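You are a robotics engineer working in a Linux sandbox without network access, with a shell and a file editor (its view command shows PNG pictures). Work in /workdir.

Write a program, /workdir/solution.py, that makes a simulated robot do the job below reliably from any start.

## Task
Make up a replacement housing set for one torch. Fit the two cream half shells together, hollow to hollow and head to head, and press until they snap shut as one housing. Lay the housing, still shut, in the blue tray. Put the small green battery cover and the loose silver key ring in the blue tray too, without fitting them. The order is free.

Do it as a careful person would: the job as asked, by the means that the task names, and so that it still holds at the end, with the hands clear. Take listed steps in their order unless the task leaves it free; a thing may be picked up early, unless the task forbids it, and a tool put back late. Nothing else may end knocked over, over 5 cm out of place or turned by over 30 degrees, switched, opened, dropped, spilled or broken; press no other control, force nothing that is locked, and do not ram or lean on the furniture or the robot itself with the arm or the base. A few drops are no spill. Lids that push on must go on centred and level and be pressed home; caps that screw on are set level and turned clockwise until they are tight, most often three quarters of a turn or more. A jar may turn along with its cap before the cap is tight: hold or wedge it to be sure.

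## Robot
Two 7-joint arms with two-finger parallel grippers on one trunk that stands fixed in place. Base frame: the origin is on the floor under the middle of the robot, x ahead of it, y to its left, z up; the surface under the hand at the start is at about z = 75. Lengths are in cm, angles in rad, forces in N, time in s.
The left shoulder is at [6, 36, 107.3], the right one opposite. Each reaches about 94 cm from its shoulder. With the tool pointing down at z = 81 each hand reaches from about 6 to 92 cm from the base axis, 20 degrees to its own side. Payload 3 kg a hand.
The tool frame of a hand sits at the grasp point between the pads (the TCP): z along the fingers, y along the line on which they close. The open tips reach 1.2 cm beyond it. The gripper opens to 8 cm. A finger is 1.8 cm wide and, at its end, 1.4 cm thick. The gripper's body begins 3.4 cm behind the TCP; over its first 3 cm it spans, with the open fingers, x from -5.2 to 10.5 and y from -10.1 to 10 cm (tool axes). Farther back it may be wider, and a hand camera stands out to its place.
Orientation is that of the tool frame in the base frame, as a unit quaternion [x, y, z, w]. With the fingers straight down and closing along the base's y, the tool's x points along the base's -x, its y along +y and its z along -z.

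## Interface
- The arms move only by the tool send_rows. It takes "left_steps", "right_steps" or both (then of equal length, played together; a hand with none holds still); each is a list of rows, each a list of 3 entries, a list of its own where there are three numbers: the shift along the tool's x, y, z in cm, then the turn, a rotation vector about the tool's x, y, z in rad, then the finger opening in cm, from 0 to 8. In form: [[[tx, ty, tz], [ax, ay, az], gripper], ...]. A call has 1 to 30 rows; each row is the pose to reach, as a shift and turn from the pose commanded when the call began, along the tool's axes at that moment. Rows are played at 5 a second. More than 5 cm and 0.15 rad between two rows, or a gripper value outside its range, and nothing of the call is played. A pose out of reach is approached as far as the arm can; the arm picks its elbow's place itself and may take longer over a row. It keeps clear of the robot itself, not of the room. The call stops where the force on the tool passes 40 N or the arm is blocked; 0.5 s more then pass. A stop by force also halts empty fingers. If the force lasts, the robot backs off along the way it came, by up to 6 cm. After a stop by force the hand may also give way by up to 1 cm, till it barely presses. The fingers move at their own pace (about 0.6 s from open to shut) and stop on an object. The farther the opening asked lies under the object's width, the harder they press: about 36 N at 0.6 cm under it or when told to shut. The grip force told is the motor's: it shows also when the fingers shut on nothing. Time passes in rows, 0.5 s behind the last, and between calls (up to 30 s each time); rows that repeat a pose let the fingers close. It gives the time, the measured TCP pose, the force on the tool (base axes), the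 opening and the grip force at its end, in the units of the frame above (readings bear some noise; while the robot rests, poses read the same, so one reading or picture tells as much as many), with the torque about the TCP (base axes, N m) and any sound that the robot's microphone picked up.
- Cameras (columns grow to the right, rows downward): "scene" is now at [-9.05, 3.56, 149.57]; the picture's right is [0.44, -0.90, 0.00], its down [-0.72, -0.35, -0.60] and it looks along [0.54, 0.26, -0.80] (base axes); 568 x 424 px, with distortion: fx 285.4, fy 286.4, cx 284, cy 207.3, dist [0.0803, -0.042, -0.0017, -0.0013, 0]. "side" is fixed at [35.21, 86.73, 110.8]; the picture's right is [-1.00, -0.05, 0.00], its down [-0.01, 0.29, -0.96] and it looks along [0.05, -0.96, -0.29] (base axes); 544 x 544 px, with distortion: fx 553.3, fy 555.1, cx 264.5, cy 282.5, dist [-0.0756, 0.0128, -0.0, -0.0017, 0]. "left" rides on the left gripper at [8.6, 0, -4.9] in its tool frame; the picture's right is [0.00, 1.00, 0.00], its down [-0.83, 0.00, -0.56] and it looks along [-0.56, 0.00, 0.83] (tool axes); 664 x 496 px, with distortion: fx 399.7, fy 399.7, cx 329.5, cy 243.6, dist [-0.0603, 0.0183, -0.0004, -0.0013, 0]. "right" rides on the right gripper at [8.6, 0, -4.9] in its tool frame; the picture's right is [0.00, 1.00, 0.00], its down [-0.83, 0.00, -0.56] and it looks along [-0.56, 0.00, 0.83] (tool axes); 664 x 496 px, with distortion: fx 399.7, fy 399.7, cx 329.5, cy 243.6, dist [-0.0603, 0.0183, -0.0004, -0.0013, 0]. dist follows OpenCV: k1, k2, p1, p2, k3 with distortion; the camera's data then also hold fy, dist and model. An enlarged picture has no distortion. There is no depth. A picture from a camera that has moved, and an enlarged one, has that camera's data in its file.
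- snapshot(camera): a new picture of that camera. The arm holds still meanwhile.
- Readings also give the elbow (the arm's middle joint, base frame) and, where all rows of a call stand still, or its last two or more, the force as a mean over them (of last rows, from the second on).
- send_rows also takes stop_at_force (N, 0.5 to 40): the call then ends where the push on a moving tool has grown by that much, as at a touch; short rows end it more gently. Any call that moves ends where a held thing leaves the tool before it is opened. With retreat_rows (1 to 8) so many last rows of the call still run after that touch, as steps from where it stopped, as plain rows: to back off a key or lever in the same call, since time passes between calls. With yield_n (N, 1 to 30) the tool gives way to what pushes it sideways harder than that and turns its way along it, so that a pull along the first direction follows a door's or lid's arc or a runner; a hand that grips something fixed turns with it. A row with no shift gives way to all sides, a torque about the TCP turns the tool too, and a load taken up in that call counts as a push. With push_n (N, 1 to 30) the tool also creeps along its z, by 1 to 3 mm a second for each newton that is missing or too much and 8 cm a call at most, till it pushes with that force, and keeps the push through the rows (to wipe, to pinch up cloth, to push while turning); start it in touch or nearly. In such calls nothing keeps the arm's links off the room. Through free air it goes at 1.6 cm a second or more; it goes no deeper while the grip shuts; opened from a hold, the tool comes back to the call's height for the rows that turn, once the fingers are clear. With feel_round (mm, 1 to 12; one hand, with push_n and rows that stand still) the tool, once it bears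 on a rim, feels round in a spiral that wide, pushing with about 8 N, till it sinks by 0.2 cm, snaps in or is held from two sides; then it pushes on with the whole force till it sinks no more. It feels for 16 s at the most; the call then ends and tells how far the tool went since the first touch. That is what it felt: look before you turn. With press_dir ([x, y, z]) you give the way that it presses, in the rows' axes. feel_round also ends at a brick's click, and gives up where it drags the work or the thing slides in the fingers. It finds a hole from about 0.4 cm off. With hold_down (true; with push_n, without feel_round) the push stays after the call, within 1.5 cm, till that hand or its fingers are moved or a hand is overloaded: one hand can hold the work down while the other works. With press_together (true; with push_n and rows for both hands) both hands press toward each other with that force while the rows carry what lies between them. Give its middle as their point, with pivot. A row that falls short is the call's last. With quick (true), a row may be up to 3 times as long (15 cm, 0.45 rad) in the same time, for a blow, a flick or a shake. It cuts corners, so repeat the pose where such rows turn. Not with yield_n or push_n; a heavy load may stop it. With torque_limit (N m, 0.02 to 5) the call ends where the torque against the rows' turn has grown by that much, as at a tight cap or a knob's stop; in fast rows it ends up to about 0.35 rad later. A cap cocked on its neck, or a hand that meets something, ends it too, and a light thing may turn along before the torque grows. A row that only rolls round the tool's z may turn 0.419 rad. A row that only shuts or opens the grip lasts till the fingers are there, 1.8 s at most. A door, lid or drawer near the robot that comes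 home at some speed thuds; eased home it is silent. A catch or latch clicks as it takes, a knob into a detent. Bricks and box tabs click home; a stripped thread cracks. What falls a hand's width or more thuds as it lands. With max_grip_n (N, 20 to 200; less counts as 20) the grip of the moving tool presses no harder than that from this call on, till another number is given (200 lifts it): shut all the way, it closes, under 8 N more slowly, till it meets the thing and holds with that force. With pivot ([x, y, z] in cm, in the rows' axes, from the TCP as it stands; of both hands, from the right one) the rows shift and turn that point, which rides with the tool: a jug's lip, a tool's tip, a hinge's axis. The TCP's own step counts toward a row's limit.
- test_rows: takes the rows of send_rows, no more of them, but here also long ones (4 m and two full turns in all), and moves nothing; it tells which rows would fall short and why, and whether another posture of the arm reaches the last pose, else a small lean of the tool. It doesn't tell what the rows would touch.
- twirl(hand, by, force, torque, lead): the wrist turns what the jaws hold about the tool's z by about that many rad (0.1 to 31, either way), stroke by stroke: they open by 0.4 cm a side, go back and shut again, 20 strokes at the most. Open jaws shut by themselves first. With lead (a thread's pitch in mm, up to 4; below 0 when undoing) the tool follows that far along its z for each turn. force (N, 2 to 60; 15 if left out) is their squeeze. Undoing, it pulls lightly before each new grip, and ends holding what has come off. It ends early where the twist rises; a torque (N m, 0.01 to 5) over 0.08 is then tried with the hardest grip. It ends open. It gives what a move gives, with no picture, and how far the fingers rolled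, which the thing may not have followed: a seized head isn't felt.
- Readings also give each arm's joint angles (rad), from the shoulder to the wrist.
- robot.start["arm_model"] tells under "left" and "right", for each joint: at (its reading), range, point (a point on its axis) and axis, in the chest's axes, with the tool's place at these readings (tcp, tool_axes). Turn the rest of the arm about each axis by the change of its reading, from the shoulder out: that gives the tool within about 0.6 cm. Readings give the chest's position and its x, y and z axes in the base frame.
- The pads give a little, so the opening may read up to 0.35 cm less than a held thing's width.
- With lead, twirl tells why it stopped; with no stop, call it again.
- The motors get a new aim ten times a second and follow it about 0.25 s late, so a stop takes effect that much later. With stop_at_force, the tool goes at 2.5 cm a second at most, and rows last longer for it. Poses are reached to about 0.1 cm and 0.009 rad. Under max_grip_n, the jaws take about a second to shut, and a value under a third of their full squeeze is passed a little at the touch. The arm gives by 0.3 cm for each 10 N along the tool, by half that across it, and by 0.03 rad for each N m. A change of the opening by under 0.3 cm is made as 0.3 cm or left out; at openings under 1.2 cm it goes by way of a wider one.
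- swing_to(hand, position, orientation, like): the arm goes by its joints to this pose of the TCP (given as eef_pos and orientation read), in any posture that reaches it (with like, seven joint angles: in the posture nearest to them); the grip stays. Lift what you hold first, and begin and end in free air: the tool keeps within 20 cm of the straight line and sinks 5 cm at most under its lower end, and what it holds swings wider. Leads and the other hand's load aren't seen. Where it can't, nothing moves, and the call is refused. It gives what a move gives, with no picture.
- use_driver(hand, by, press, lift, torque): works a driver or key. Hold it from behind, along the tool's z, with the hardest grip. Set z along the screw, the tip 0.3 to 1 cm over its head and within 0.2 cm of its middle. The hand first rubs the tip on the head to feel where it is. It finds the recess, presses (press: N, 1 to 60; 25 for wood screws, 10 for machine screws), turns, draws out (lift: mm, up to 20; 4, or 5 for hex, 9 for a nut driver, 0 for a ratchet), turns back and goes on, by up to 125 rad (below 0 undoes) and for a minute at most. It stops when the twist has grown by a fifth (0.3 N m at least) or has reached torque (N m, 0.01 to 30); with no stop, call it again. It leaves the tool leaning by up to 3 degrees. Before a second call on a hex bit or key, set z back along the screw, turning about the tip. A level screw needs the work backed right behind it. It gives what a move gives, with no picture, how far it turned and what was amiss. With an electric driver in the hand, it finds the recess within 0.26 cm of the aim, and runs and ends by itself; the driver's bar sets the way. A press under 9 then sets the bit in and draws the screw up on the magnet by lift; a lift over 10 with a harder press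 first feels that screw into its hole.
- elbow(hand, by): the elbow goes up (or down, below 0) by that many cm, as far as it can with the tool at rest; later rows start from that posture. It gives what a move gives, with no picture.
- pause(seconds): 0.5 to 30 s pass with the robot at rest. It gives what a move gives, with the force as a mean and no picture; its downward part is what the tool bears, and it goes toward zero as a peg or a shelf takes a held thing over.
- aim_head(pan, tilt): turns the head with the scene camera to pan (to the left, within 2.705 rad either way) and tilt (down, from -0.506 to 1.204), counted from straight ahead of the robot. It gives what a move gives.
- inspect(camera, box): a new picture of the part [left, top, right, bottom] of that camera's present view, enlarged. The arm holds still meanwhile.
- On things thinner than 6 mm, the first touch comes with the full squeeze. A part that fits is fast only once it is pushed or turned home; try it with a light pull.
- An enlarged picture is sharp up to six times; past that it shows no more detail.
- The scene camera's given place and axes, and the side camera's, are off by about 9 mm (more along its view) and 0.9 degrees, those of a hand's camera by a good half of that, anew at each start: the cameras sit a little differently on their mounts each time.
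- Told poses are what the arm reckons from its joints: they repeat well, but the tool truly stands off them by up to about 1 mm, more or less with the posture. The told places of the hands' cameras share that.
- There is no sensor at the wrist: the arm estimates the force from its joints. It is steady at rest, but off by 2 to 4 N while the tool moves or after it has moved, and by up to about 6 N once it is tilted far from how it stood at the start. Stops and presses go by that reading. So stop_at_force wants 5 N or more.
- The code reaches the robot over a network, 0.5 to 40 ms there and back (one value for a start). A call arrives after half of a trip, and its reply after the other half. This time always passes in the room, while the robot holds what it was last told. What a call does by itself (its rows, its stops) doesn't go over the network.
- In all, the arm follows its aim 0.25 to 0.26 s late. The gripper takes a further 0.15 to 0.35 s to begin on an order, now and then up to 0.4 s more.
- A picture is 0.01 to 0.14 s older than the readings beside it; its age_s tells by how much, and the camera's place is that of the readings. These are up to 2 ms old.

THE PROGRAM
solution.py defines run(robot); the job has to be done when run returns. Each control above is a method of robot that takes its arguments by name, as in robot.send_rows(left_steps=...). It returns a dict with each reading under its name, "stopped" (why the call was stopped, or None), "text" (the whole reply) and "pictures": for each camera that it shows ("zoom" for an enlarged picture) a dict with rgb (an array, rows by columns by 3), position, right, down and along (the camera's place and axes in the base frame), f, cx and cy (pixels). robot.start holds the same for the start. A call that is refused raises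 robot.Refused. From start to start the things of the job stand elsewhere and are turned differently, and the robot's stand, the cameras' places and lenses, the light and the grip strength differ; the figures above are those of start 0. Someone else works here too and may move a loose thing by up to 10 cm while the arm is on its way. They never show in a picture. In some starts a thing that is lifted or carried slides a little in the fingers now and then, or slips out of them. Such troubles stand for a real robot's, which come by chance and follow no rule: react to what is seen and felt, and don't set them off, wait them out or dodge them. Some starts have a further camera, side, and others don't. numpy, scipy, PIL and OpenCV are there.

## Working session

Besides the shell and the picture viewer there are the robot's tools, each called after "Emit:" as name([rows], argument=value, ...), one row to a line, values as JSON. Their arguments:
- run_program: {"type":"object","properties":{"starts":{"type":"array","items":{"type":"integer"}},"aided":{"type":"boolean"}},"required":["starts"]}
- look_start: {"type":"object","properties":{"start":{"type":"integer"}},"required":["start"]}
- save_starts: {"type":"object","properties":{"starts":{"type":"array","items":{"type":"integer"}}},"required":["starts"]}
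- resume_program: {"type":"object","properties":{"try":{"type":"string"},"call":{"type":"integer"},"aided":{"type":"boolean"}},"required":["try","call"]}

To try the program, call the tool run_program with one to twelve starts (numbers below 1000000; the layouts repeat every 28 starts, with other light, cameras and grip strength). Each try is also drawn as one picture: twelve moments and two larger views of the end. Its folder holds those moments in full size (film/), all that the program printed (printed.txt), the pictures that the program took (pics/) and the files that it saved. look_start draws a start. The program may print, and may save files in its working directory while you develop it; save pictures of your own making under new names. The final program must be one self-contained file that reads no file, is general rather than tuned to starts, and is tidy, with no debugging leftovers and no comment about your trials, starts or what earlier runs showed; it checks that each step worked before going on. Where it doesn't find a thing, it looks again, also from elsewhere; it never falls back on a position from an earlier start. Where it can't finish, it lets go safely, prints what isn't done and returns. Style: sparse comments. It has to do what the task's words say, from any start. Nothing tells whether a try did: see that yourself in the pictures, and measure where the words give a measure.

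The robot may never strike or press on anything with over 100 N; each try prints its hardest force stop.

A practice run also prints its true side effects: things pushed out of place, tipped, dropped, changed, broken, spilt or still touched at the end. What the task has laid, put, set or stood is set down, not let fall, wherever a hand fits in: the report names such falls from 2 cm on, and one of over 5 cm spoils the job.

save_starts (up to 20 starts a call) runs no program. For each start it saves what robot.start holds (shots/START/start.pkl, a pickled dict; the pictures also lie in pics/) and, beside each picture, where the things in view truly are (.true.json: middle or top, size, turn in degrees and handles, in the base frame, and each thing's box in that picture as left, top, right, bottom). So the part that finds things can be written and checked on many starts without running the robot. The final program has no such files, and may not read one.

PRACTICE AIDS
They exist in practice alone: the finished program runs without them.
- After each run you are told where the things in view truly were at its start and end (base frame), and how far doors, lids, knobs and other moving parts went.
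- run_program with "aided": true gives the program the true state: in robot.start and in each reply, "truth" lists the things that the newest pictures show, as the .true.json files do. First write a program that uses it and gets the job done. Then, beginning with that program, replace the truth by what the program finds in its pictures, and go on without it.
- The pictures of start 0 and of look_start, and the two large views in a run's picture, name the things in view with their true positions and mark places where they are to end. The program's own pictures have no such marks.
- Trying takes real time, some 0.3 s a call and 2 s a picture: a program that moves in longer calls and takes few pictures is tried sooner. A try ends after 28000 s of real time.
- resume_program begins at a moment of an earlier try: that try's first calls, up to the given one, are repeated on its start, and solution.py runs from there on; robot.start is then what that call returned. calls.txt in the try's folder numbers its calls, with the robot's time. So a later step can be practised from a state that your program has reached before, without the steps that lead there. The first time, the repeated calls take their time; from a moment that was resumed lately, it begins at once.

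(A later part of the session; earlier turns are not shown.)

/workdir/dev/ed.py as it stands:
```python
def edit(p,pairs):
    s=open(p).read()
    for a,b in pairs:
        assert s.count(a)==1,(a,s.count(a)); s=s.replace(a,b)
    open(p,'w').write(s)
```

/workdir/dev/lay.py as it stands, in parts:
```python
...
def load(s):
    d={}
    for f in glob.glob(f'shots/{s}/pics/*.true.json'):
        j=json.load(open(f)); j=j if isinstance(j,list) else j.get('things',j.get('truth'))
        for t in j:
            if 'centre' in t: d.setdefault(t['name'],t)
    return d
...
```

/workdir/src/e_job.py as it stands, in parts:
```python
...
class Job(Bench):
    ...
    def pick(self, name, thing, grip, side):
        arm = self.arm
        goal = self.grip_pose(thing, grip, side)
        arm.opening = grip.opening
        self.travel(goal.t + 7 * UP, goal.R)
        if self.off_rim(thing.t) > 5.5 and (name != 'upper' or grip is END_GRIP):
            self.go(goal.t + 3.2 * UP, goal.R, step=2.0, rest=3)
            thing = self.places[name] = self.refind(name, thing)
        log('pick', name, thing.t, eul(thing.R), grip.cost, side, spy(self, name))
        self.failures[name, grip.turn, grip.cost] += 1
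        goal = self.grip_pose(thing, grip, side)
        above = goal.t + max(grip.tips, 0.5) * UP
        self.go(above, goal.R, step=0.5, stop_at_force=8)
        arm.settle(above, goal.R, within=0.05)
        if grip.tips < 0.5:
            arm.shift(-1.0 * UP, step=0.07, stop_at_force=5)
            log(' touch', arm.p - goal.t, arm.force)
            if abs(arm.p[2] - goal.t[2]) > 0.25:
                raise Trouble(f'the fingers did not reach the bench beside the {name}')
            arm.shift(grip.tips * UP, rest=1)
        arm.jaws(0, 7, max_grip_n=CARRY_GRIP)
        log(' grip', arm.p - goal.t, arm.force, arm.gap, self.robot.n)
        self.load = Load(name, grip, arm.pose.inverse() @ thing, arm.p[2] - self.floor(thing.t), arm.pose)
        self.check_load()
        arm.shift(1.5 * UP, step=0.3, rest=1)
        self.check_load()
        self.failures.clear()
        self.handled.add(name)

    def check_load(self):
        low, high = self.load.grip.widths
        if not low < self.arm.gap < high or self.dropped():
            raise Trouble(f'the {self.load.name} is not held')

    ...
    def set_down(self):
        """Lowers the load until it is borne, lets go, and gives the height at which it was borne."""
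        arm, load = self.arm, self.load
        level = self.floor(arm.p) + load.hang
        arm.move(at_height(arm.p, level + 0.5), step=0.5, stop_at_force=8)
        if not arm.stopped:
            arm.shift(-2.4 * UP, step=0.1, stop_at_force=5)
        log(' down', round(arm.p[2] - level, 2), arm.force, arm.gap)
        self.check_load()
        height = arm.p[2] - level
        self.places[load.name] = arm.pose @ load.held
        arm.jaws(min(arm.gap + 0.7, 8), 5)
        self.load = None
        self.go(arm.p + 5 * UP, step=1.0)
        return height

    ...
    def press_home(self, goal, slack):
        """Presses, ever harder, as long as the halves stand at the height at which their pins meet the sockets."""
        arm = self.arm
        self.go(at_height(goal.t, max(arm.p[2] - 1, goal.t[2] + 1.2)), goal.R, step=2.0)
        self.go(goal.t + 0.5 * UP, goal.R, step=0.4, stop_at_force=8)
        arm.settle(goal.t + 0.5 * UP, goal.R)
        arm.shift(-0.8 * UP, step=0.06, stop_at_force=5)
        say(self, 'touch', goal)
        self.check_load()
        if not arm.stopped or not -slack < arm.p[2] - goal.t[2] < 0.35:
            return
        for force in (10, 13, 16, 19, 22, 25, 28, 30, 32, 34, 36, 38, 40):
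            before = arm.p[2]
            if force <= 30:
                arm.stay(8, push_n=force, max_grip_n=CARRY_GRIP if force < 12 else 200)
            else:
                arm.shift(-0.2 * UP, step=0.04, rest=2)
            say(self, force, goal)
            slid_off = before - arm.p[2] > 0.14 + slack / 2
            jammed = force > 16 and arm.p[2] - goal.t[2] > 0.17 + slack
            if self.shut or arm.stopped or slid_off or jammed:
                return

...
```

```bash
cd /workdir; python3 - <<'E'
from dev.ed import edit
edit('src/e_job.py',[
("""            slid_off = before - arm.p[2] > 0.14 + slack / 2
            jammed = force > 16 and arm.p[2] - goal.t[2] > 0.17 + slack
""","""            height = arm.p[2] - goal.t[2]
            slid_off = before - arm.p[2] > 0.14 + slack / 2 or height < -0.07 - slack
            jammed = force > 16 and height > 0.17 + slack
"""),
("""        self.check_load()
        height = arm.p[2] - level
""","""        height = arm.p[2] - level
        if height > 1 or load.name in ('upper', 'housing'):
            self.check_load()
"""),
])
E
grep -v "^   " runs/049_start216/log.txt | sed -E 's/ +/ /g' | cut -c1-260 | grep -v "^ touch\|^ grip\|^ down" | sed -n '4,$p'
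```

```text
{'tray': [([46.7, 22.1], 0.85)], 'shell': [([45.8, -7.2], 0.87), ([57.6, 2.0], 0.83)], 'cover': [([63.4, 3.8], 0.99)], 'ring': [([73.9, -45.5], 0.5), ([62.4, -0.5], 0.5), ([81.8, -37.6], 0.34)]} [66.5 22.5 77.001] [92. 36. 77.001]
fit lower [45.846 -7.198 76.205] [122.8 -2.5 -3.4] 1.0 None
fit upper [57.977 2.081 74.999] [90.1 0. 0. ] 0.99 None
fit upper [57.954 2.037 75.003] [90.3 0. -0. ] 1.0 None
fit lower [45.833 -7.195 76.204] [122.8 -2.5 -3.3] 1.0 None
pick upper [57.955 2.031 75.01 ] [90.1 0. 0. ] 0 1 None
lower lower [45.831 -7.221 76.211] [122.9 -2.5 -3.3] 1.0 None
 in hand 6.25 [-0.075 0.035 0.013] [0. 0.2 0.2] 1.0
tray [46.663 22.101 75.004] [ 3. -2. -0.] 9.2 None
pick cover [63.54 3.678 75.001] [108.3 0. 0. ] 0.0 0 None
tray [46.663 22.101 75.004] [ 2. 5. -0.] 13.2 None
marks [ 73.9 -45.385 75.001] 379
marks [ 76.289 -51.597 75.001] 297
marks [ 81.833 -37.532 75.001] 582
marks [ 73.926 -45.394 75.001] 299
marks [ 76.292 -51.602 75.001] 238
marks [ 81.85 -37.557 75.001] 608
marks [62.333 -0.4 75.001] 0
pick ring [62.304 -0.365 75.001] [120. 0. 0.] 0 0 None
tray [46.682 22.107 75.001] [-3. -3. -0.] 13.5 None
tray seen [46.654 22.029 75.015] [48.5 -0. 0. ] None
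check ring [(array([46.9, 17.5, 75. ]), np.float64(1.0))]
check housing [(array([49.7, 22.5, 76.5]), np.float32(0.8))]
check cover [(array([44.2, 27.2, 75. ]), np.float64(0.84))]
```

```bash
cd /workdir && cat dev/final.py && cat dev/mk.sh && wc -l src/*.py
```

```text
import glob, re
s = ''.join(open(f).read() for f in sorted(glob.glob('src/[a-e]_*.py')))
s = ''.join(l for l in s.splitlines(True) if not re.match(r'\s*(log|say)\(', l))
for old, new in [('wrap_robot(robot)', 'robot'),
                 ('self.arm.mount, self.top, count =', 'self.arm.mount, self.top ='),
                 ('    x, count = guess, 0\n', '    x = guess\n'),
                 ('        count = np.sum(abs(misfit(x)[:-7]) < 0.05) // 2\n', ''),
                 ('return x[:6], x[6], count', 'return x[:6], x[6]'),
                 (' agree, and the number of matches."""', ' agree."""')]:
    assert s.count(old) == 1, old
    s = s.replace(old, new)
s = re.sub(r'\n+(\n(def|class) )', r'\n\n\1', s)
open('solution.py', 'w').write(s)
cd /workdir; cat src/[a-e]_*.py dev/hooks.py "$@" > solution.py; python3 -m py_compile solution.py
  105 src/a_model.py
  298 src/b_geom.py
  121 src/c_arm.py
  235 src/d_find.py
  733 src/e_job.py
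 1492 total
```

```bash
cd /workdir && cat src/e_job.py
```

```text
class Trouble(Exception):
    """A step has failed; the cost is taken from the patience left for the thing in hand."""

    def __init__(self, why, cost=2):
        super().__init__(why)
        self.cost = cost


# Where the camera looks, from how far, and the hand's yaw and lean.
SURVEY = [((44, -25), 33, 0.0, 0.6), ((60, -26), 30, 1.3, 0.45), ((58, -5), 30, 0.5, 0.15),
          ((46, 19), 38, 0.15, 0.3), ((58, 20), 42, 0.15, 0.0), ((42, -2), 30, 2.4, 0.6)]
CLOSE_UPS = [((46, -16), 18, 3.1, 0.1), ((46, -14), 17, 1.0, 0.0)]
FURTHER = [((33, -30), 30, 2.6, 0.0), ((54, -42), 36, 2.6, 0.6), ((70, -16), 34, 2.9, 0.5), ((60, 2), 32, 3.2, 0.6),
           ((38, 22), 40, 2.6, 0.45), ((32, 6), 36, 1.6, 0.5), ((50, -14), 40, -0.8, 0.6)]
PARKED = (24, 52, 108)
OTHER_SIDES = np.array([2.2, np.pi, -2.2])
PARTS = ('housing', 'cover', 'ring')
HALF_SIZE = {'upper': (3.3, 1.8), 'lower': (3.3, 1.8), 'housing': (3.3, 1.9), 'cover': (1.9, 0.7), 'ring': (2.0, 1.4)}
AROUND = np.arange(8) * np.pi / 4
CHAIN = 2.8

# turn: of the closing line from the thing's y; at: point in the thing's x and y; tips: height over the floor, or a preload.
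Grip = collections.namedtuple('Grip', 'turn at opening widths tips cost')
END_GRIP = Grip(np.pi / 2, (-0.03, -0.12), 7.4, (5.9, 6.5), 0.1, 0)
SIDE_GRIPS = [Grip(0, (-0.7, 0.15), 4.8, (2.2, 3.6), 0.1, 0), Grip(0, (2.0, -0.15), 3.8, (1.2, 3), 0.1, 1)]
GRIPS = {
    'housing': [Grip(np.pi / 2, (-0.03, -0.15), 7.8, (5.9, 6.6), 0.7, 0), Grip(0, (-0.7, 0.15), 4.6, (2.2, 3.5), 0.4, 2),
                Grip(0, (2.0, -0.15), 3.6, (1.8, 3), 0.4, 3)],
    'cover': [Grip(0, (x, 0), gap, (0.8, 1.5), -0.15, 2 * abs(x) + 2.8 - gap) for x in (0, -1, 1) for gap in (2.8, 1.9)],
    'ring': [Grip(a, (0, 0), 3.9, (2, 2.8), -0.1, 3 * abs(a)) for a in (0, -0.5, 0.5, -1, 1, 1.5)]}
# held: the thing's pose in the hand; hang: its depth under the TCP; origin: the hand's pose as it took it.
Load = collections.namedtuple('Load', 'name grip held hang origin')
CARRY_GRIP = 20
TIPPING = -1.3  # the way a half is tipped over, from the arm's bearing


def high_grips(upper, floor):
    """Grips for an upper half that rests on something: by its ends, level with its rim, else by its sides."""
    tail, middle, head = upper.place([(x, -0.15, 0) for x in (-3.2, 0, 3.1)])[:, 2] - floor
    leaning = middle < 0.9
    tips = max(min(tail + 0.15 - 0.25 * leaning, head + 0.8), 0.5) if upper.R[2, 2] > 0 else max(tail - 0.6, 1.35)
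    downhill = -np.sign(upper.R[2, 1])
    ends = [Grip(np.pi / 2, (-0.03, downhill * aside - 0.15), 7.9, (5.5, 6.7), tips, cost)
            for aside, cost in ((0.6 * leaning, 0), (0.3, 0.3))]
    return ends + [Grip(0, (0, 0), 5.0, (1.2, 3.6), max(middle, 0.6), 0.6)]


class Bench:
    """Knows where the things lie, and takes the right hand among them."""

    def __init__(self, robot):
        self.robot, self.arm = robot, Arm(robot, 'right')
        self.top, self.front = 75.0, 30.0
        self.press = np.zeros((0, 3))
        self.places = {}
        self.leads = {}
        self.handled = set()
        self.load = None

    @property
    def shut(self):
        return self.arm.heard.rfind('snap') > self.arm.heard.rfind('pop')

    def clearance(self, p, R):
        """Room between the hand and the bench press, seen from above."""
        if not len(self.press):
            return 99.0
        points = Pose(hand_down(heading(R[:, 1]) - np.pi / 2), p - 6 * R[:, 2]).local(self.press)
        wrist = flat_distance(self.press, p - 16 * R[:, 2]) - 7
        return min(box_distance(points, (2.2, 10.3)).min(), box_distance(points, (8, 2), (2.7, 0)).min(), wrist.min())

    def comfort(self, pose):
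        """The least of the margins, in cm, that a pose leaves the arm; up to 3."""
        p, R = pose.t, pose.R
        return min(self.clearance(p, R), 10 * (2.7 - abs(self.arm.twist(p, R))), 3 * self.arm.reach(p, R), 3)

    def merit(self, pose):
        twist = self.arm.twist(pose.t, pose.R)
        return self.comfort(pose) - 0.05 * (abs(twist - self.arm.twist(self.arm.p, self.arm.R)) + abs(twist))

    def outlines(self, *but):
        filled = np.vstack([box_outline((1, 1), 0, 8), box_outline((0.5, 0.4), 0, 3)])
        return [pose.place(filled * [*HALF_SIZE[name], 0]) for name, pose in self.places.items() if name not in (*but, 'tray')]

    def tray_walls(self):
        return [self.places['tray'].place(box_outline(half, 0, 24)) for half in (TRAY_INSIDE, TRAY_RIM, TRAY_OUTSIDE)]

    def finger_room(self, pose, opening, *but):
        """Room between the open fingers and the tray's walls or the other things."""
        inside, *rim = self.tray_walls()
        low, high = np.vstack(self.outlines(*but) + [inside]), np.vstack(rim)
        return min(box_distance(pose.local(low), (0.9, opening / 2 + 1.5)).min(),
                   box_distance(pose.local(high), (1.2, opening / 2 + 2.5)).min())

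    def off_rim(self, point):
        return abs(box_distance(self.places['tray'].local(point), TRAY_RIM))

    def brink(self, point):
        """How far a point lies within the strip from which a falling thing might leave the bench."""
        return max(self.front + 8 - point[0], 0)

    def in_tray(self, point):
        return 'tray' in self.places and box_distance(self.places['tray'].local(point), TRAY_INSIDE) < 0

    def floor(self, point):
        return self.top + TRAY_FLOOR * self.in_tray(point)

    def go(self, p, R=None, **options):
        if not self.arm.move(p, R, **options):
            raise Trouble(self.arm.stopped or 'a pose is out of reach', 1 if self.dropped() else 3)

    def rise(self, height, step=2.5):
        if self.arm.p[2] < height - 0.2:
            self.go(at_height(self.arm.p, height), step=step)

    def travel(self, p, R, **options):
        """Bows the way to keep off the press and the tray's walls and, with a load, to pass over bare bench."""
        below = self.outlines(self.load.name) if self.load else []

        def hazard(q, Q):
            risk = max(2.5 - self.clearance(q, Q), 0) + 3 * max(-self.arm.reach(q, Q), 0)
            if self.load:
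                risk += 0.3 * self.brink(q) + 0.2 * sum(max(3.5 - flat_distance(points, q).min(), 0) for points in below)
                if q[2] - self.load.hang < self.top + TRAY_HEIGHT:
                    risk += 3 * max(7 - self.off_rim(q), 0)
            return risk

        def cost(bow):
            return 0.05 * abs(bow) + 10 * np.mean([hazard(*pose) for pose in self.arm.path(p, R, 2.0, bow)])

        far = flat_distance(p, self.arm.p) > 8
        self.go(p, R, bow=min((0, 3, -3, 6, -6, 10, -10), key=cost) if far else 0, **options)

    def untangle(self):
        """Brings the elbow back on top where it has swung out."""
        arm = self.arm
        if abs(arm.joints[2]) > 1.0 and not self.load:
            log('UNTANGLE', arm.joints)
            p, R = at_height((50, -24), self.top + 26), hand_down(1.0)
            arm.move(at_height(arm.p, max(arm.p[2], self.top + 14)))
            arm.move(p, R)
            arm.read(self.robot.swing_to(hand='right', position=p.tolist(), like=[0.27, 0, 0, 2.3, 0, 0.9, -0.73],
                                         orientation=Rot.from_matrix(R).as_quat().tolist()))

    def candidates(self, view, kind):
        if kind == 'tray':
            return find_trays(view, self.top)
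        if kind == 'cover':
            return find_covers(view, self.top)
        if kind == 'shell':
            return [pose for pose in find_shells(view, self.top + 0.8 * self.shut)
                    if not len(self.press) or flat_distance(self.press, pose.t).min() > 3]
        rings = [ring for ring in find_rings(view, self.top) if ring.score > 0.6 or self.in_tray(ring.t)]
        for ring in rings:
            marks, share = self.torch_marks(view, ring)
            ring.score -= 0.5 if marks.sum() > 150 else 0.25 * (share < 0.9)
        return rings

    def torch_marks(self, view, ring):
        shells = [pose for name, pose in self.places.items() if name in ('upper', 'lower', 'housing')]
        marks, share = white_bodies(view, ring, shells)
        return marks & (not self.in_tray(ring.t)), share

    def hangs_on_torch(self, view, ring):
        """Gloss on the bench moves with the camera; a torch stays where it is."""
        marks = self.torch_marks(view, ring)[0]
        if marks.sum() > 100:
            marks &= self.torch_marks(self.hover(ring.t, self.arm.yaw + OTHER_SIDES), ring)[0]
        log('marks', ring.t, marks.sum())
        return marks.sum() > 100

    def take_in(self, views):
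        """Lists for each kind of thing the places where the views show one, best first."""
        for kind in ('tray', 'shell', 'cover', 'ring'):
            found = [pose for view in views for pose in self.candidates(view, kind)]
            leads = self.leads[kind] = []
            for pose in sorted(found, key=lambda pose: -pose.score):
                if all(flat_distance(pose.t, lead.t) > 2.0 for lead in leads) and self.arm.reach(pose.t, hand_down(0)) > -5:
                    leads.append(pose)
            if kind != 'shell' and leads and (kind == 'tray' or kind not in self.places):
                self.places[kind] = leads[0]

    def overlook(self, stations):
        views = []
        self.untangle()
        self.rise(self.top + 14)
        for spot, distance, yaw, lean in stations:
            pose = self.arm.aim(at_height(spot, self.top), distance, yaw, lean)
            if self.clearance(pose.t, pose.R) > 1:
                self.arm.move(pose.t, pose.R, rest=3)
                views.append(self.arm.look())
        return views

    def park_left(self):
        """The idle hand may stand beside the press's lever, so it rises above that before it draws back."""
        left = Arm(self.robot, 'left')
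        for _ in range(3):
            if left.move(at_height(left.p, self.top + 41), step=1.0, stop_at_force=8):
                break
            left.move(left.p + [-3, 0, -1], step=1.0, stop_at_force=8)
        if not (left.move(left.p + [-12, 0, 0]) and left.move(PARKED)):
            left.move(PARKED, stop_at_force=8)
        log('left', left.p)

    def survey(self):
        self.park_left()
        views = self.overlook(SURVEY + CLOSE_UPS)
        self.arm.mount, self.top, count = calibrate(views, self.top)
        log('cal', self.arm.mount, round(self.top, 3), count, self.arm.cast)
        self.press, self.front = find_press(views, self.top), find_front(views, self.top)
        log('front', self.front)
        self.take_in(views)
        if 'tray' not in self.places:
            self.find_tray()
        log({k: [(p.t[:2].round(1).tolist(), round(float(p.score), 2)) for p in v] for k, v in self.leads.items()}, self.press.min(0), self.press.max(0))

    def find_tray(self):
        for stations in (SURVEY, FURTHER):
            self.take_in(self.overlook(stations))
            if self.leads['tray']:
                return
        raise Trouble('the tray is not to be found', 10)

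    def hover(self, target, yaws, distance=21):
        self.untangle()
        self.arm.opening = 8
        self.rise(self.top + 9)
        poses = [self.arm.aim(at_height(target, self.top), distance, yaw, lean) for yaw in yaws for lean in (0.3, 0.1)]
        goal = max(poses, key=lambda pose: self.merit(pose) + abs(pose.R[2, 0]))
        if self.comfort(goal) > -3:
            with contextlib.suppress(Trouble):
                self.travel(goal.t, goal.R, rest=3)
        return self.arm.look()

    def look_into_tray(self, yaws=AROUND):
        view = self.hover(self.places['tray'].t, yaws, 24)
        self.places['tray'] = next(iter(find_trays(view, self.top)), self.places['tray'])
        log('tray seen', self.places['tray'].t, eul(self.places['tray'].R), spy(self, 'tray'))
        return view

    def identify(self, view, kind, pose):
        if kind != 'shell':
            return None if kind == 'ring' and self.hangs_on_torch(view, pose) else kind, pose
        close = self.arm.zoom(pose.t, 4.5)
        if self.shut:
            fit = fit_housing(close, pose, self.floor(pose.t))
            log('housing', fit.t, eul(fit.R), round(fit.score, 2), spy(self, 'housing'))
            return 'housing', fit if fit.score > 0.6 else pose
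        name, pose = fit_shell(close, pose, self.floor(pose.t))
        log('fit', name, pose.t, eul(pose.R), round(pose.score, 2), spy(self, name or 'upper'))
        return name, pose

    def examine(self, kind, lead, wanted):
        """Looks at a place from close by, from either side if need be, and notes what lies there or near it."""
        yaws = heading(lead.R[:, 0]) + (np.pi / 2 if kind == 'shell' else 0) + np.array([0, np.pi])
        for last_look in (False, True):
            view = self.hover(lead.t, yaws)
            seen = set()
            for pose in sorted(self.candidates(view, kind), key=lambda pose: flat_distance(pose.t, lead.t))[:3]:
                name, pose = self.identify(view, kind, pose)
                if name and name not in seen:
                    self.places[name] = pose
                    seen.add(name)
                if name == wanted:
                    break
            if wanted in seen:
                if last_look or flat_distance(self.places[wanted].t, lead.t) < 5:
                    return True
                lead = self.places[wanted]
            elif seen and wanted not in self.places:
                return False
            else:
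                yaws = self.arm.yaw + OTHER_SIDES
        return False

    def locate(self, name):
        kind = name if name in ('cover', 'ring') else 'shell'
        last = self.places.get(name)
        if last and self.examine(kind, last, name):
            return self.places[name]
        for stations in ([SURVEY, FURTHER] if last else [None, SURVEY, FURTHER]):
            if stations:
                self.take_in(self.overlook(stations))
            taken = [pose.t for other, pose in self.places.items() if other not in (name, 'tray')]

            def promise(lead):
                known = any(flat_distance(lead.t, p) < 1 for p in taken)
                return lead.score - known - (0.01 * flat_distance(lead.t, last.t) if last else 0)

            leads = [lead for lead in self.leads[kind] if name not in self.handled or flat_distance(lead.t, last.t) < 25]
            for lead in sorted(leads[:4], key=promise, reverse=True):
                if self.examine(kind, lead, name):
                    return self.places[name]
        raise Trouble(f'the {name} is not to be found', 10)


class Job(Bench):
    def __init__(self, robot):
        super().__init__(robot)
        self.laid = set()
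        self.tray_home, self.tray_doubted = None, False
        self.missed, self.askew = None, False
        self.failures = collections.Counter()

    def grip_pose(self, thing, grip, side):
        yaw = heading(thing.R[:, 0]) + grip.turn + side * np.pi
        spot = thing.place([*grip.at, 0])
        return Pose(hand_down(yaw), at_height(spot, self.floor(thing.t) + TIP))
< truncated lines 311-429 >
...         arm.shift(-2.4 * UP, step=0.1, stop_at_force=5)
        log(' down', round(arm.p[2] - level, 2), arm.force, arm.gap)
        height = arm.p[2] - level
        if height > 1 or load.name in ('upper', 'housing'):
            self.check_load()
        self.places[load.name] = arm.pose @ load.held
        arm.jaws(min(arm.gap + 0.7, 8), 5)
        self.load = None
        self.go(arm.p + 5 * UP, step=1.0)
        return height

    def put_back(self, why):
        origin = self.load.origin
        self.travel(at_height(origin.t, self.arm.p[2]), origin.R, step=3.0)
        self.set_down()
        raise Trouble(why)

    def let_go(self):
        """Frees the hand after a trouble, and lifts it clear."""
        arm = self.arm
        if self.load:
            self.places[self.load.name] = arm.pose @ self.load.held
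            low = self.load.grip.widths[0]
            if not self.dropped() and (arm.gap > low or arm.p[2] < self.top + self.load.hang + 0.8):
                with contextlib.suppress(Trouble):
                    self.set_down()
        self.load = None
        arm.jaws(min(arm.gap + 0.7, 8), 2)
        arm.move(at_height(arm.p, max(arm.p[2], self.top + 10)), step=2.0)
        arm.jaws(8, 3)

    def see_in_hand(self):
        arm = self.arm
        shell = arm.pose @ self.load.held
        view = arm.zoom(shell.t + 0.5 * UP, 3.3)
        view.clear[:] = 1
        fit = fit_pose(view, UPPER, shell, [0.1, 0.3, 0.2, 0.1, 0.05, 0.05], reaches=COARSE,
                       hidden=lambda points: abs(arm.pose.local(points)[:, 1]) > arm.gap / 2 - 0.1)
        log('  in hand', arm.gap, (shell.inverse() @ fit).t, eul(shell.R.T @ fit.R), round(fit.score, 2))
        if fit.score < 0.6 or angle_between(fit.R, shell.R) > 0.25:
            self.put_back('the upper half has shifted in the fingers')
        self.load = self.load._replace(held=arm.pose.inverse() @ fit)

    def mating_pose(self):
        lower = self.places['lower']
        roll = Rot.from_matrix(lower.R).as_euler('ZYX')[2] - CUP_RESTS[0][1]
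        if abs(roll) > 0.15:
            lower = Pose(lower.R @ turn('x', -roll), lower.t + 1.15 * roll * lower.R[:, 1])
        return lower @ self.load.held.inverse()

    def approach_lower(self):
        """Carries the upper half to just beyond the lower one, where the camera sees both."""
        arm, lower, goal = self.arm, self.places['lower'], self.mating_pose()
        spot = at_height(goal.t - 4.5 * goal.R[:, 0], self.top + TIP + 2.4)
        line = self.places['tray'].local(np.linspace(arm.p, spot, 30))
        spot[2] += 2.2 * (box_distance(line, TRAY_OUTSIDE).min() < 6.5)
        self.rise(spot[2], step=0.6)
        self.travel(spot, goal.R, step=2.5, rest=3)
        self.check_load()
        name, fit = fit_shell(arm.zoom(lower.t, 3.8), lower, self.top)
        log('lower', name, fit.t, eul(fit.R), round(fit.score, 2), spy(self, 'lower'))
        if name != 'lower' or fit.score < 0.7:
            self.put_back('the lower half has moved')
        self.places['lower'] = fit

    def press_home(self, goal, slack):
        """Presses, ever harder, as long as the halves stand at the height at which their pins meet the sockets."""
        arm = self.arm
        self.go(at_height(goal.t, max(arm.p[2] - 1, goal.t[2] + 1.2)), goal.R, step=2.0)
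        self.go(goal.t + 0.5 * UP, goal.R, step=0.4, stop_at_force=8)
        arm.settle(goal.t + 0.5 * UP, goal.R)
        arm.shift(-0.8 * UP, step=0.06, stop_at_force=5)
        say(self, 'touch', goal)
        self.check_load()
        if not arm.stopped or not -slack < arm.p[2] - goal.t[2] < 0.35:
            return
        for force in (10, 13, 16, 19, 22, 25, 28, 30, 32, 34, 36, 38, 40):
            before = arm.p[2]
            if force <= 30:
                arm.stay(8, push_n=force, max_grip_n=CARRY_GRIP if force < 12 else 200)
            else:
                arm.shift(-0.2 * UP, step=0.04, rest=2)
            say(self, force, goal)
            height = arm.p[2] - goal.t[2]
            slid_off = before - arm.p[2] > 0.14 + slack / 2 or height < -0.07 - slack
            jammed = force > 16 and height > 0.17 + slack
            if self.shut or arm.stopped or slid_off or jammed:
                return

    def open_spot(self, near):
        """Where there is room to turn a half over, and whether the near place will do as well."""
        things = np.vstack(self.outlines('upper') + [self.press])

        def worth(spot):
            lane = spot + np.outer([-12, -6, 0, 5, 10], along(self.arm.bearing(spot) + TIPPING))
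            room = min(min(flat_distance(things, q).min() for q in lane), self.off_rim(lane).min() - 7)
            return min(room, 6) - 0.02 * flat_distance(spot, near) - 20 * self.in_tray(spot) - 0.5 * max(spot[0] - 54, 0) - self.brink(spot - [2, 0, 0])

        spots = [at_height(xy, self.top) for xy in itertools.product(np.arange(40, 53, 3), np.arange(-42, -9, 3))]
        return max(spots, key=worth), worth(at_height(near, self.top)) > max(map(worth, spots)) - 1.5

    def move_aside(self, upper, spot):
        """Lays the upper half at an open spot, its head to the robot's right."""
        floor = self.floor(upper.t)
        if upper.t[2] - floor > (1.6 if upper.R[2, 2] < 0 else 0.25):
            choice = self.choose_grip('upper', upper, high_grips(upper, floor), beneath=HALF_SIZE)
        else:
            choice = self.choose_grip('upper', upper, SIDE_GRIPS)
        if not choice:
            return self.drag('upper', upper)
        self.pick('upper', upper, *choice)
        R = turn('z', self.arm.bearing(spot) + TIPPING - heading(upper.R[:, 0])) @ self.arm.R
        self.rise(self.top + self.load.hang + (TRAY_HEIGHT + 0.6 if self.off_rim(self.arm.p) < 9 else 2.4), step=0.8)
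        self.travel(at_height(spot - R @ self.load.held.t, self.arm.p[2]), R, step=2.5)
        self.set_down()

    def turn_over(self, upper):
        """Stands a half that lies hollow up on its head, takes a new hold, and lays it down on its rim."""
        arm, yaw = self.arm, heading(upper.R[:, 0])
        arm.opening = SIDE_GRIPS[0].opening
        self.travel(at_height(upper.place([-1.5, 0, 0]), self.top + 9), hand_down(yaw, -0.47))
        for depth, first, last in ((-0.42, -0.47, 1.1), (0.9, -0.6, 0.75)):
            spot = upper.place([-1.5, 0, depth])
            self.go(spot + 1.5 * UP, hand_down(yaw, first), step=1.5)
            self.go(spot, step=0.4, stop_at_force=8)
            arm.jaws(0, 7, max_grip_n=CARRY_GRIP)
            log(' tipping', arm.gap, arm.p, spy(self, 'upper'))
            self.load = Load('upper', SIDE_GRIPS[0], arm.pose.inverse() @ upper, spot[2] - self.top, arm.pose)
            self.check_load()
            shell = self.load.held.place(UPPER.reshape(-1, 3))
            for lean in np.linspace(first, last, 5)[1:]:
                R = hand_down(yaw, lean)
                self.go(at_height(spot, self.top + 0.6 - (shell @ R.T)[:, 2].min()), R, step=0.7)
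            arm.shift(-1.2 * UP, step=0.1, stop_at_force=5)
            log(' tipped', arm.p, arm.force, arm.gap, spy(self, 'upper'))
            upper = self.places['upper'] = arm.pose @ self.load.held
            arm.jaws(SIDE_GRIPS[0].opening, 5)
            self.load = None
        self.go(arm.p + 10 * UP, step=2.0)

    def ready_halves(self):
        """Brings the upper half to lie dome up and free, and gives the side from which to take it."""
        for _ in range(6):
            if self.shut:
                raise Trouble('the halves have snapped shut on the way', 0)
            upper = self.locate('upper')
            flat = upper.R[2, 2] > 0.995 and abs(upper.t[2] - self.floor(upper.t)) < 0.2
            if flat and self.choose_grip('upper', upper, [END_GRIP]):
                lower = self.locate('lower')

                def suits_lower(side):
                    pose = self.grip_pose(lower, END_GRIP, side)
                    beyond = Pose(pose.R, pose.t - 4.5 * pose.R[:, 0])
                    return (0.5 * min(self.comfort(pose), self.comfort(beyond)) - 0.2 * self.brink(beyond.t)
                            - 0.02 * flat_distance(beyond.t, upper.t))

                choice = self.choose_grip('upper', upper, [END_GRIP], suits_lower)
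                if choice:
                    return choice[1]
            spot, there = self.open_spot(upper.t)
            facing = abs(wrap(heading(upper.R[:, 0]) - self.arm.bearing(upper.t) - TIPPING)) < 0.35
            if upper.R[2, 2] < -0.85 and there and facing:
                self.turn_over(upper)
            else:
                self.move_aside(upper, spot)
        raise Trouble('the upper half does not come to lie dome up', 6)

    def note_housing(self):
        if self.shut and 'upper' in self.places:
            self.places['housing'] = self.places.pop('lower', self.places.pop('upper'))
        elif not self.shut and 'housing' in self.places:
            self.places['upper'] = self.places['lower'] = self.places.pop('housing')

    def close_housing(self):
        side = self.ready_halves()
        self.pick('upper', self.places['upper'], END_GRIP, side)
        for slack in (0, 0.05, 0.15):
            self.approach_lower()
            self.see_in_hand()
            goal = self.mating_pose()
            self.press_home(goal, slack)
            if self.shut:
                self.note_housing()
                self.load = self.load._replace(name='housing', hang=goal.t[2] - self.top, origin=goal)
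            self.check_load()
            self.go(at_height(self.arm.p, goal.t[2] + 1.3), step=0.3, max_grip_n=CARRY_GRIP)
            self.check_load()
            if self.shut:
                return
        self.put_back('the halves did not snap shut')

    def spot_in_tray(self):
        """The hand's pose that leaves most room to the walls, the press and what lies in the tray."""
        tray, load = self.places['tray'], self.load
        outline = load.held.place(box_outline(HALF_SIZE[load.name], 0, 4))
        others = self.outlines(load.name)

        def worth(pose):
            thing = pose @ load.held
            room = min([self.finger_room(pose, load.grip.widths[1] + 0.5, load.name),
                        -box_distance(tray.local(pose.place(outline)), TRAY_INSIDE).max()]
                       + [box_distance(thing.local(points), HALF_SIZE[load.name]).min() for points in others])
            aside = abs(tray.local(pose.t)[0]) if load.name == 'housing' else room
            return 4 * min(room, 1.0) + self.merit(pose) + 0.2 * aside - 0.1 * self.brink(pose.t)

        spots = itertools.product(np.arange(-4, 4.1), np.arange(-6, 6.1), np.arange(4) * np.pi / 2)
        return max((Pose(hand_down(heading(tray.R[:, 0]) + yaw), tray.place([x, y, 0])) for x, y, yaw in spots), key=worth)

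    def lay(self):
        arm, tray, name = self.arm, self.places['tray'], self.load.name
        goal = self.spot_in_tray()
        over = self.top + self.load.hang + TRAY_HEIGHT + 0.6
        self.rise(over, step=0.8)
        chain = CHAIN if name == 'ring' and not self.in_tray(arm.p) else 0  # it would catch on the rim
        self.travel(at_height(goal.t, over), goal.R, step=2.0 if chain else 3.0, rest=3,
                    hop=lambda q: chain * np.clip(1.75 - self.off_rim(q) / 2, 0, 1))
        self.check_load()
        log('tray', tray.t, tray.local(goal.t), round(self.clearance(goal.t, goal.R), 1), spy(self, 'tray'))
        if not self.tray_doubted and not tray_stands(arm.look(), tray, [self.places[other] for other in self.laid]):
            self.tray_doubted = True
            with contextlib.suppress(Trouble):
                self.put_back('')
            self.let_go()
            self.find_tray()
            raise Trouble('the tray has moved')
        self.tray_doubted = False
        load = self.load
        if self.set_down() < -0.8 and load.grip is END_GRIP:
            arm.heard = ''
            self.places.update(upper=self.places.pop('housing'), lower=load.origin @ load.held)
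            raise Trouble('the lower half stayed behind')
        self.laid.add(name)

    def deliver(self, name):
        self.note_housing()
        if name == 'housing' and not self.shut:
            self.close_housing()
            return self.lay()
        for _ in range(3):
            thing = self.locate(name)
            if self.off_rim(thing.t) < 7.5:
                self.look_into_tray()
            choice = self.choose_grip(name, thing, GRIPS[name])
            if choice:
                self.pick(name, thing, *choice)
                return self.lay()
            tray_shifted = flat_distance(self.places['tray'].t, self.tray_home) > 1.8
            if self.in_tray(thing.t) and (name != 'ring' or tray_shifted):  # fallen in where no hand fits
                return self.laid.add(name)
            self.drag(name, thing)
        raise Trouble(f'the fingers have no room beside the {name}', 10)

    def persist(self, name):
        patience = 20
        self.failures.clear()
        while patience > 0 and name not in self.laid:
            try:
                self.deliver(name)
            except (Trouble, self.robot.Refused) as trouble:
                print('Trying again:', trouble)
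                log('TROUBLE', trouble, self.robot.n, self.arm.p)
                patience -= getattr(trouble, 'cost', 5)
                self.let_go()

    def seen_in_tray(self):
        seen, yaws = set(), AROUND
        for _ in range(3):
            view = self.look_into_tray(yaws)
            for name in set(PARTS) - seen:
                found = self.candidates(view, 'shell' if name == 'housing' else name)
                log('check', name, [(p.t.round(1), round(p.score, 2)) for p in found if self.in_tray(p.t)])
                inside = [pose for pose in found if self.in_tray(pose.t)]
                if inside and (self.shut or name != 'housing'):
                    seen.add(name)
                    if name == 'housing':
                        self.askew = overhang(view, fit_housing(view, inside[0], self.floor(inside[0].t))) > 30
            if len(seen) == len(PARTS):
                break
            yaws = yaws[abs(wrap(yaws - self.arm.yaw)) > 0.9]
        return seen

    def work(self):
        self.survey()
        self.tray_home = self.places['tray'].t
        for _ in range(2):
            for name in PARTS:
                self.persist(name)
            self.laid = self.seen_in_tray()
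            if len(self.laid) == len(PARTS):
                return


def run(robot):
    job = Job(wrap_robot(robot))
    try:
        job.work()
    except (Trouble, robot.Refused) as trouble:
        print('Stopped:', trouble)
        job.let_go()
    if not job.shut:
        print('Not done: the halves are not snapped together.')
    elif job.askew:
        print('Not done: the halves have snapped together askew.')
    for name in sorted(set(PARTS) - job.laid):
        print(f'Not done: the {name} is not seen in the tray.')
```

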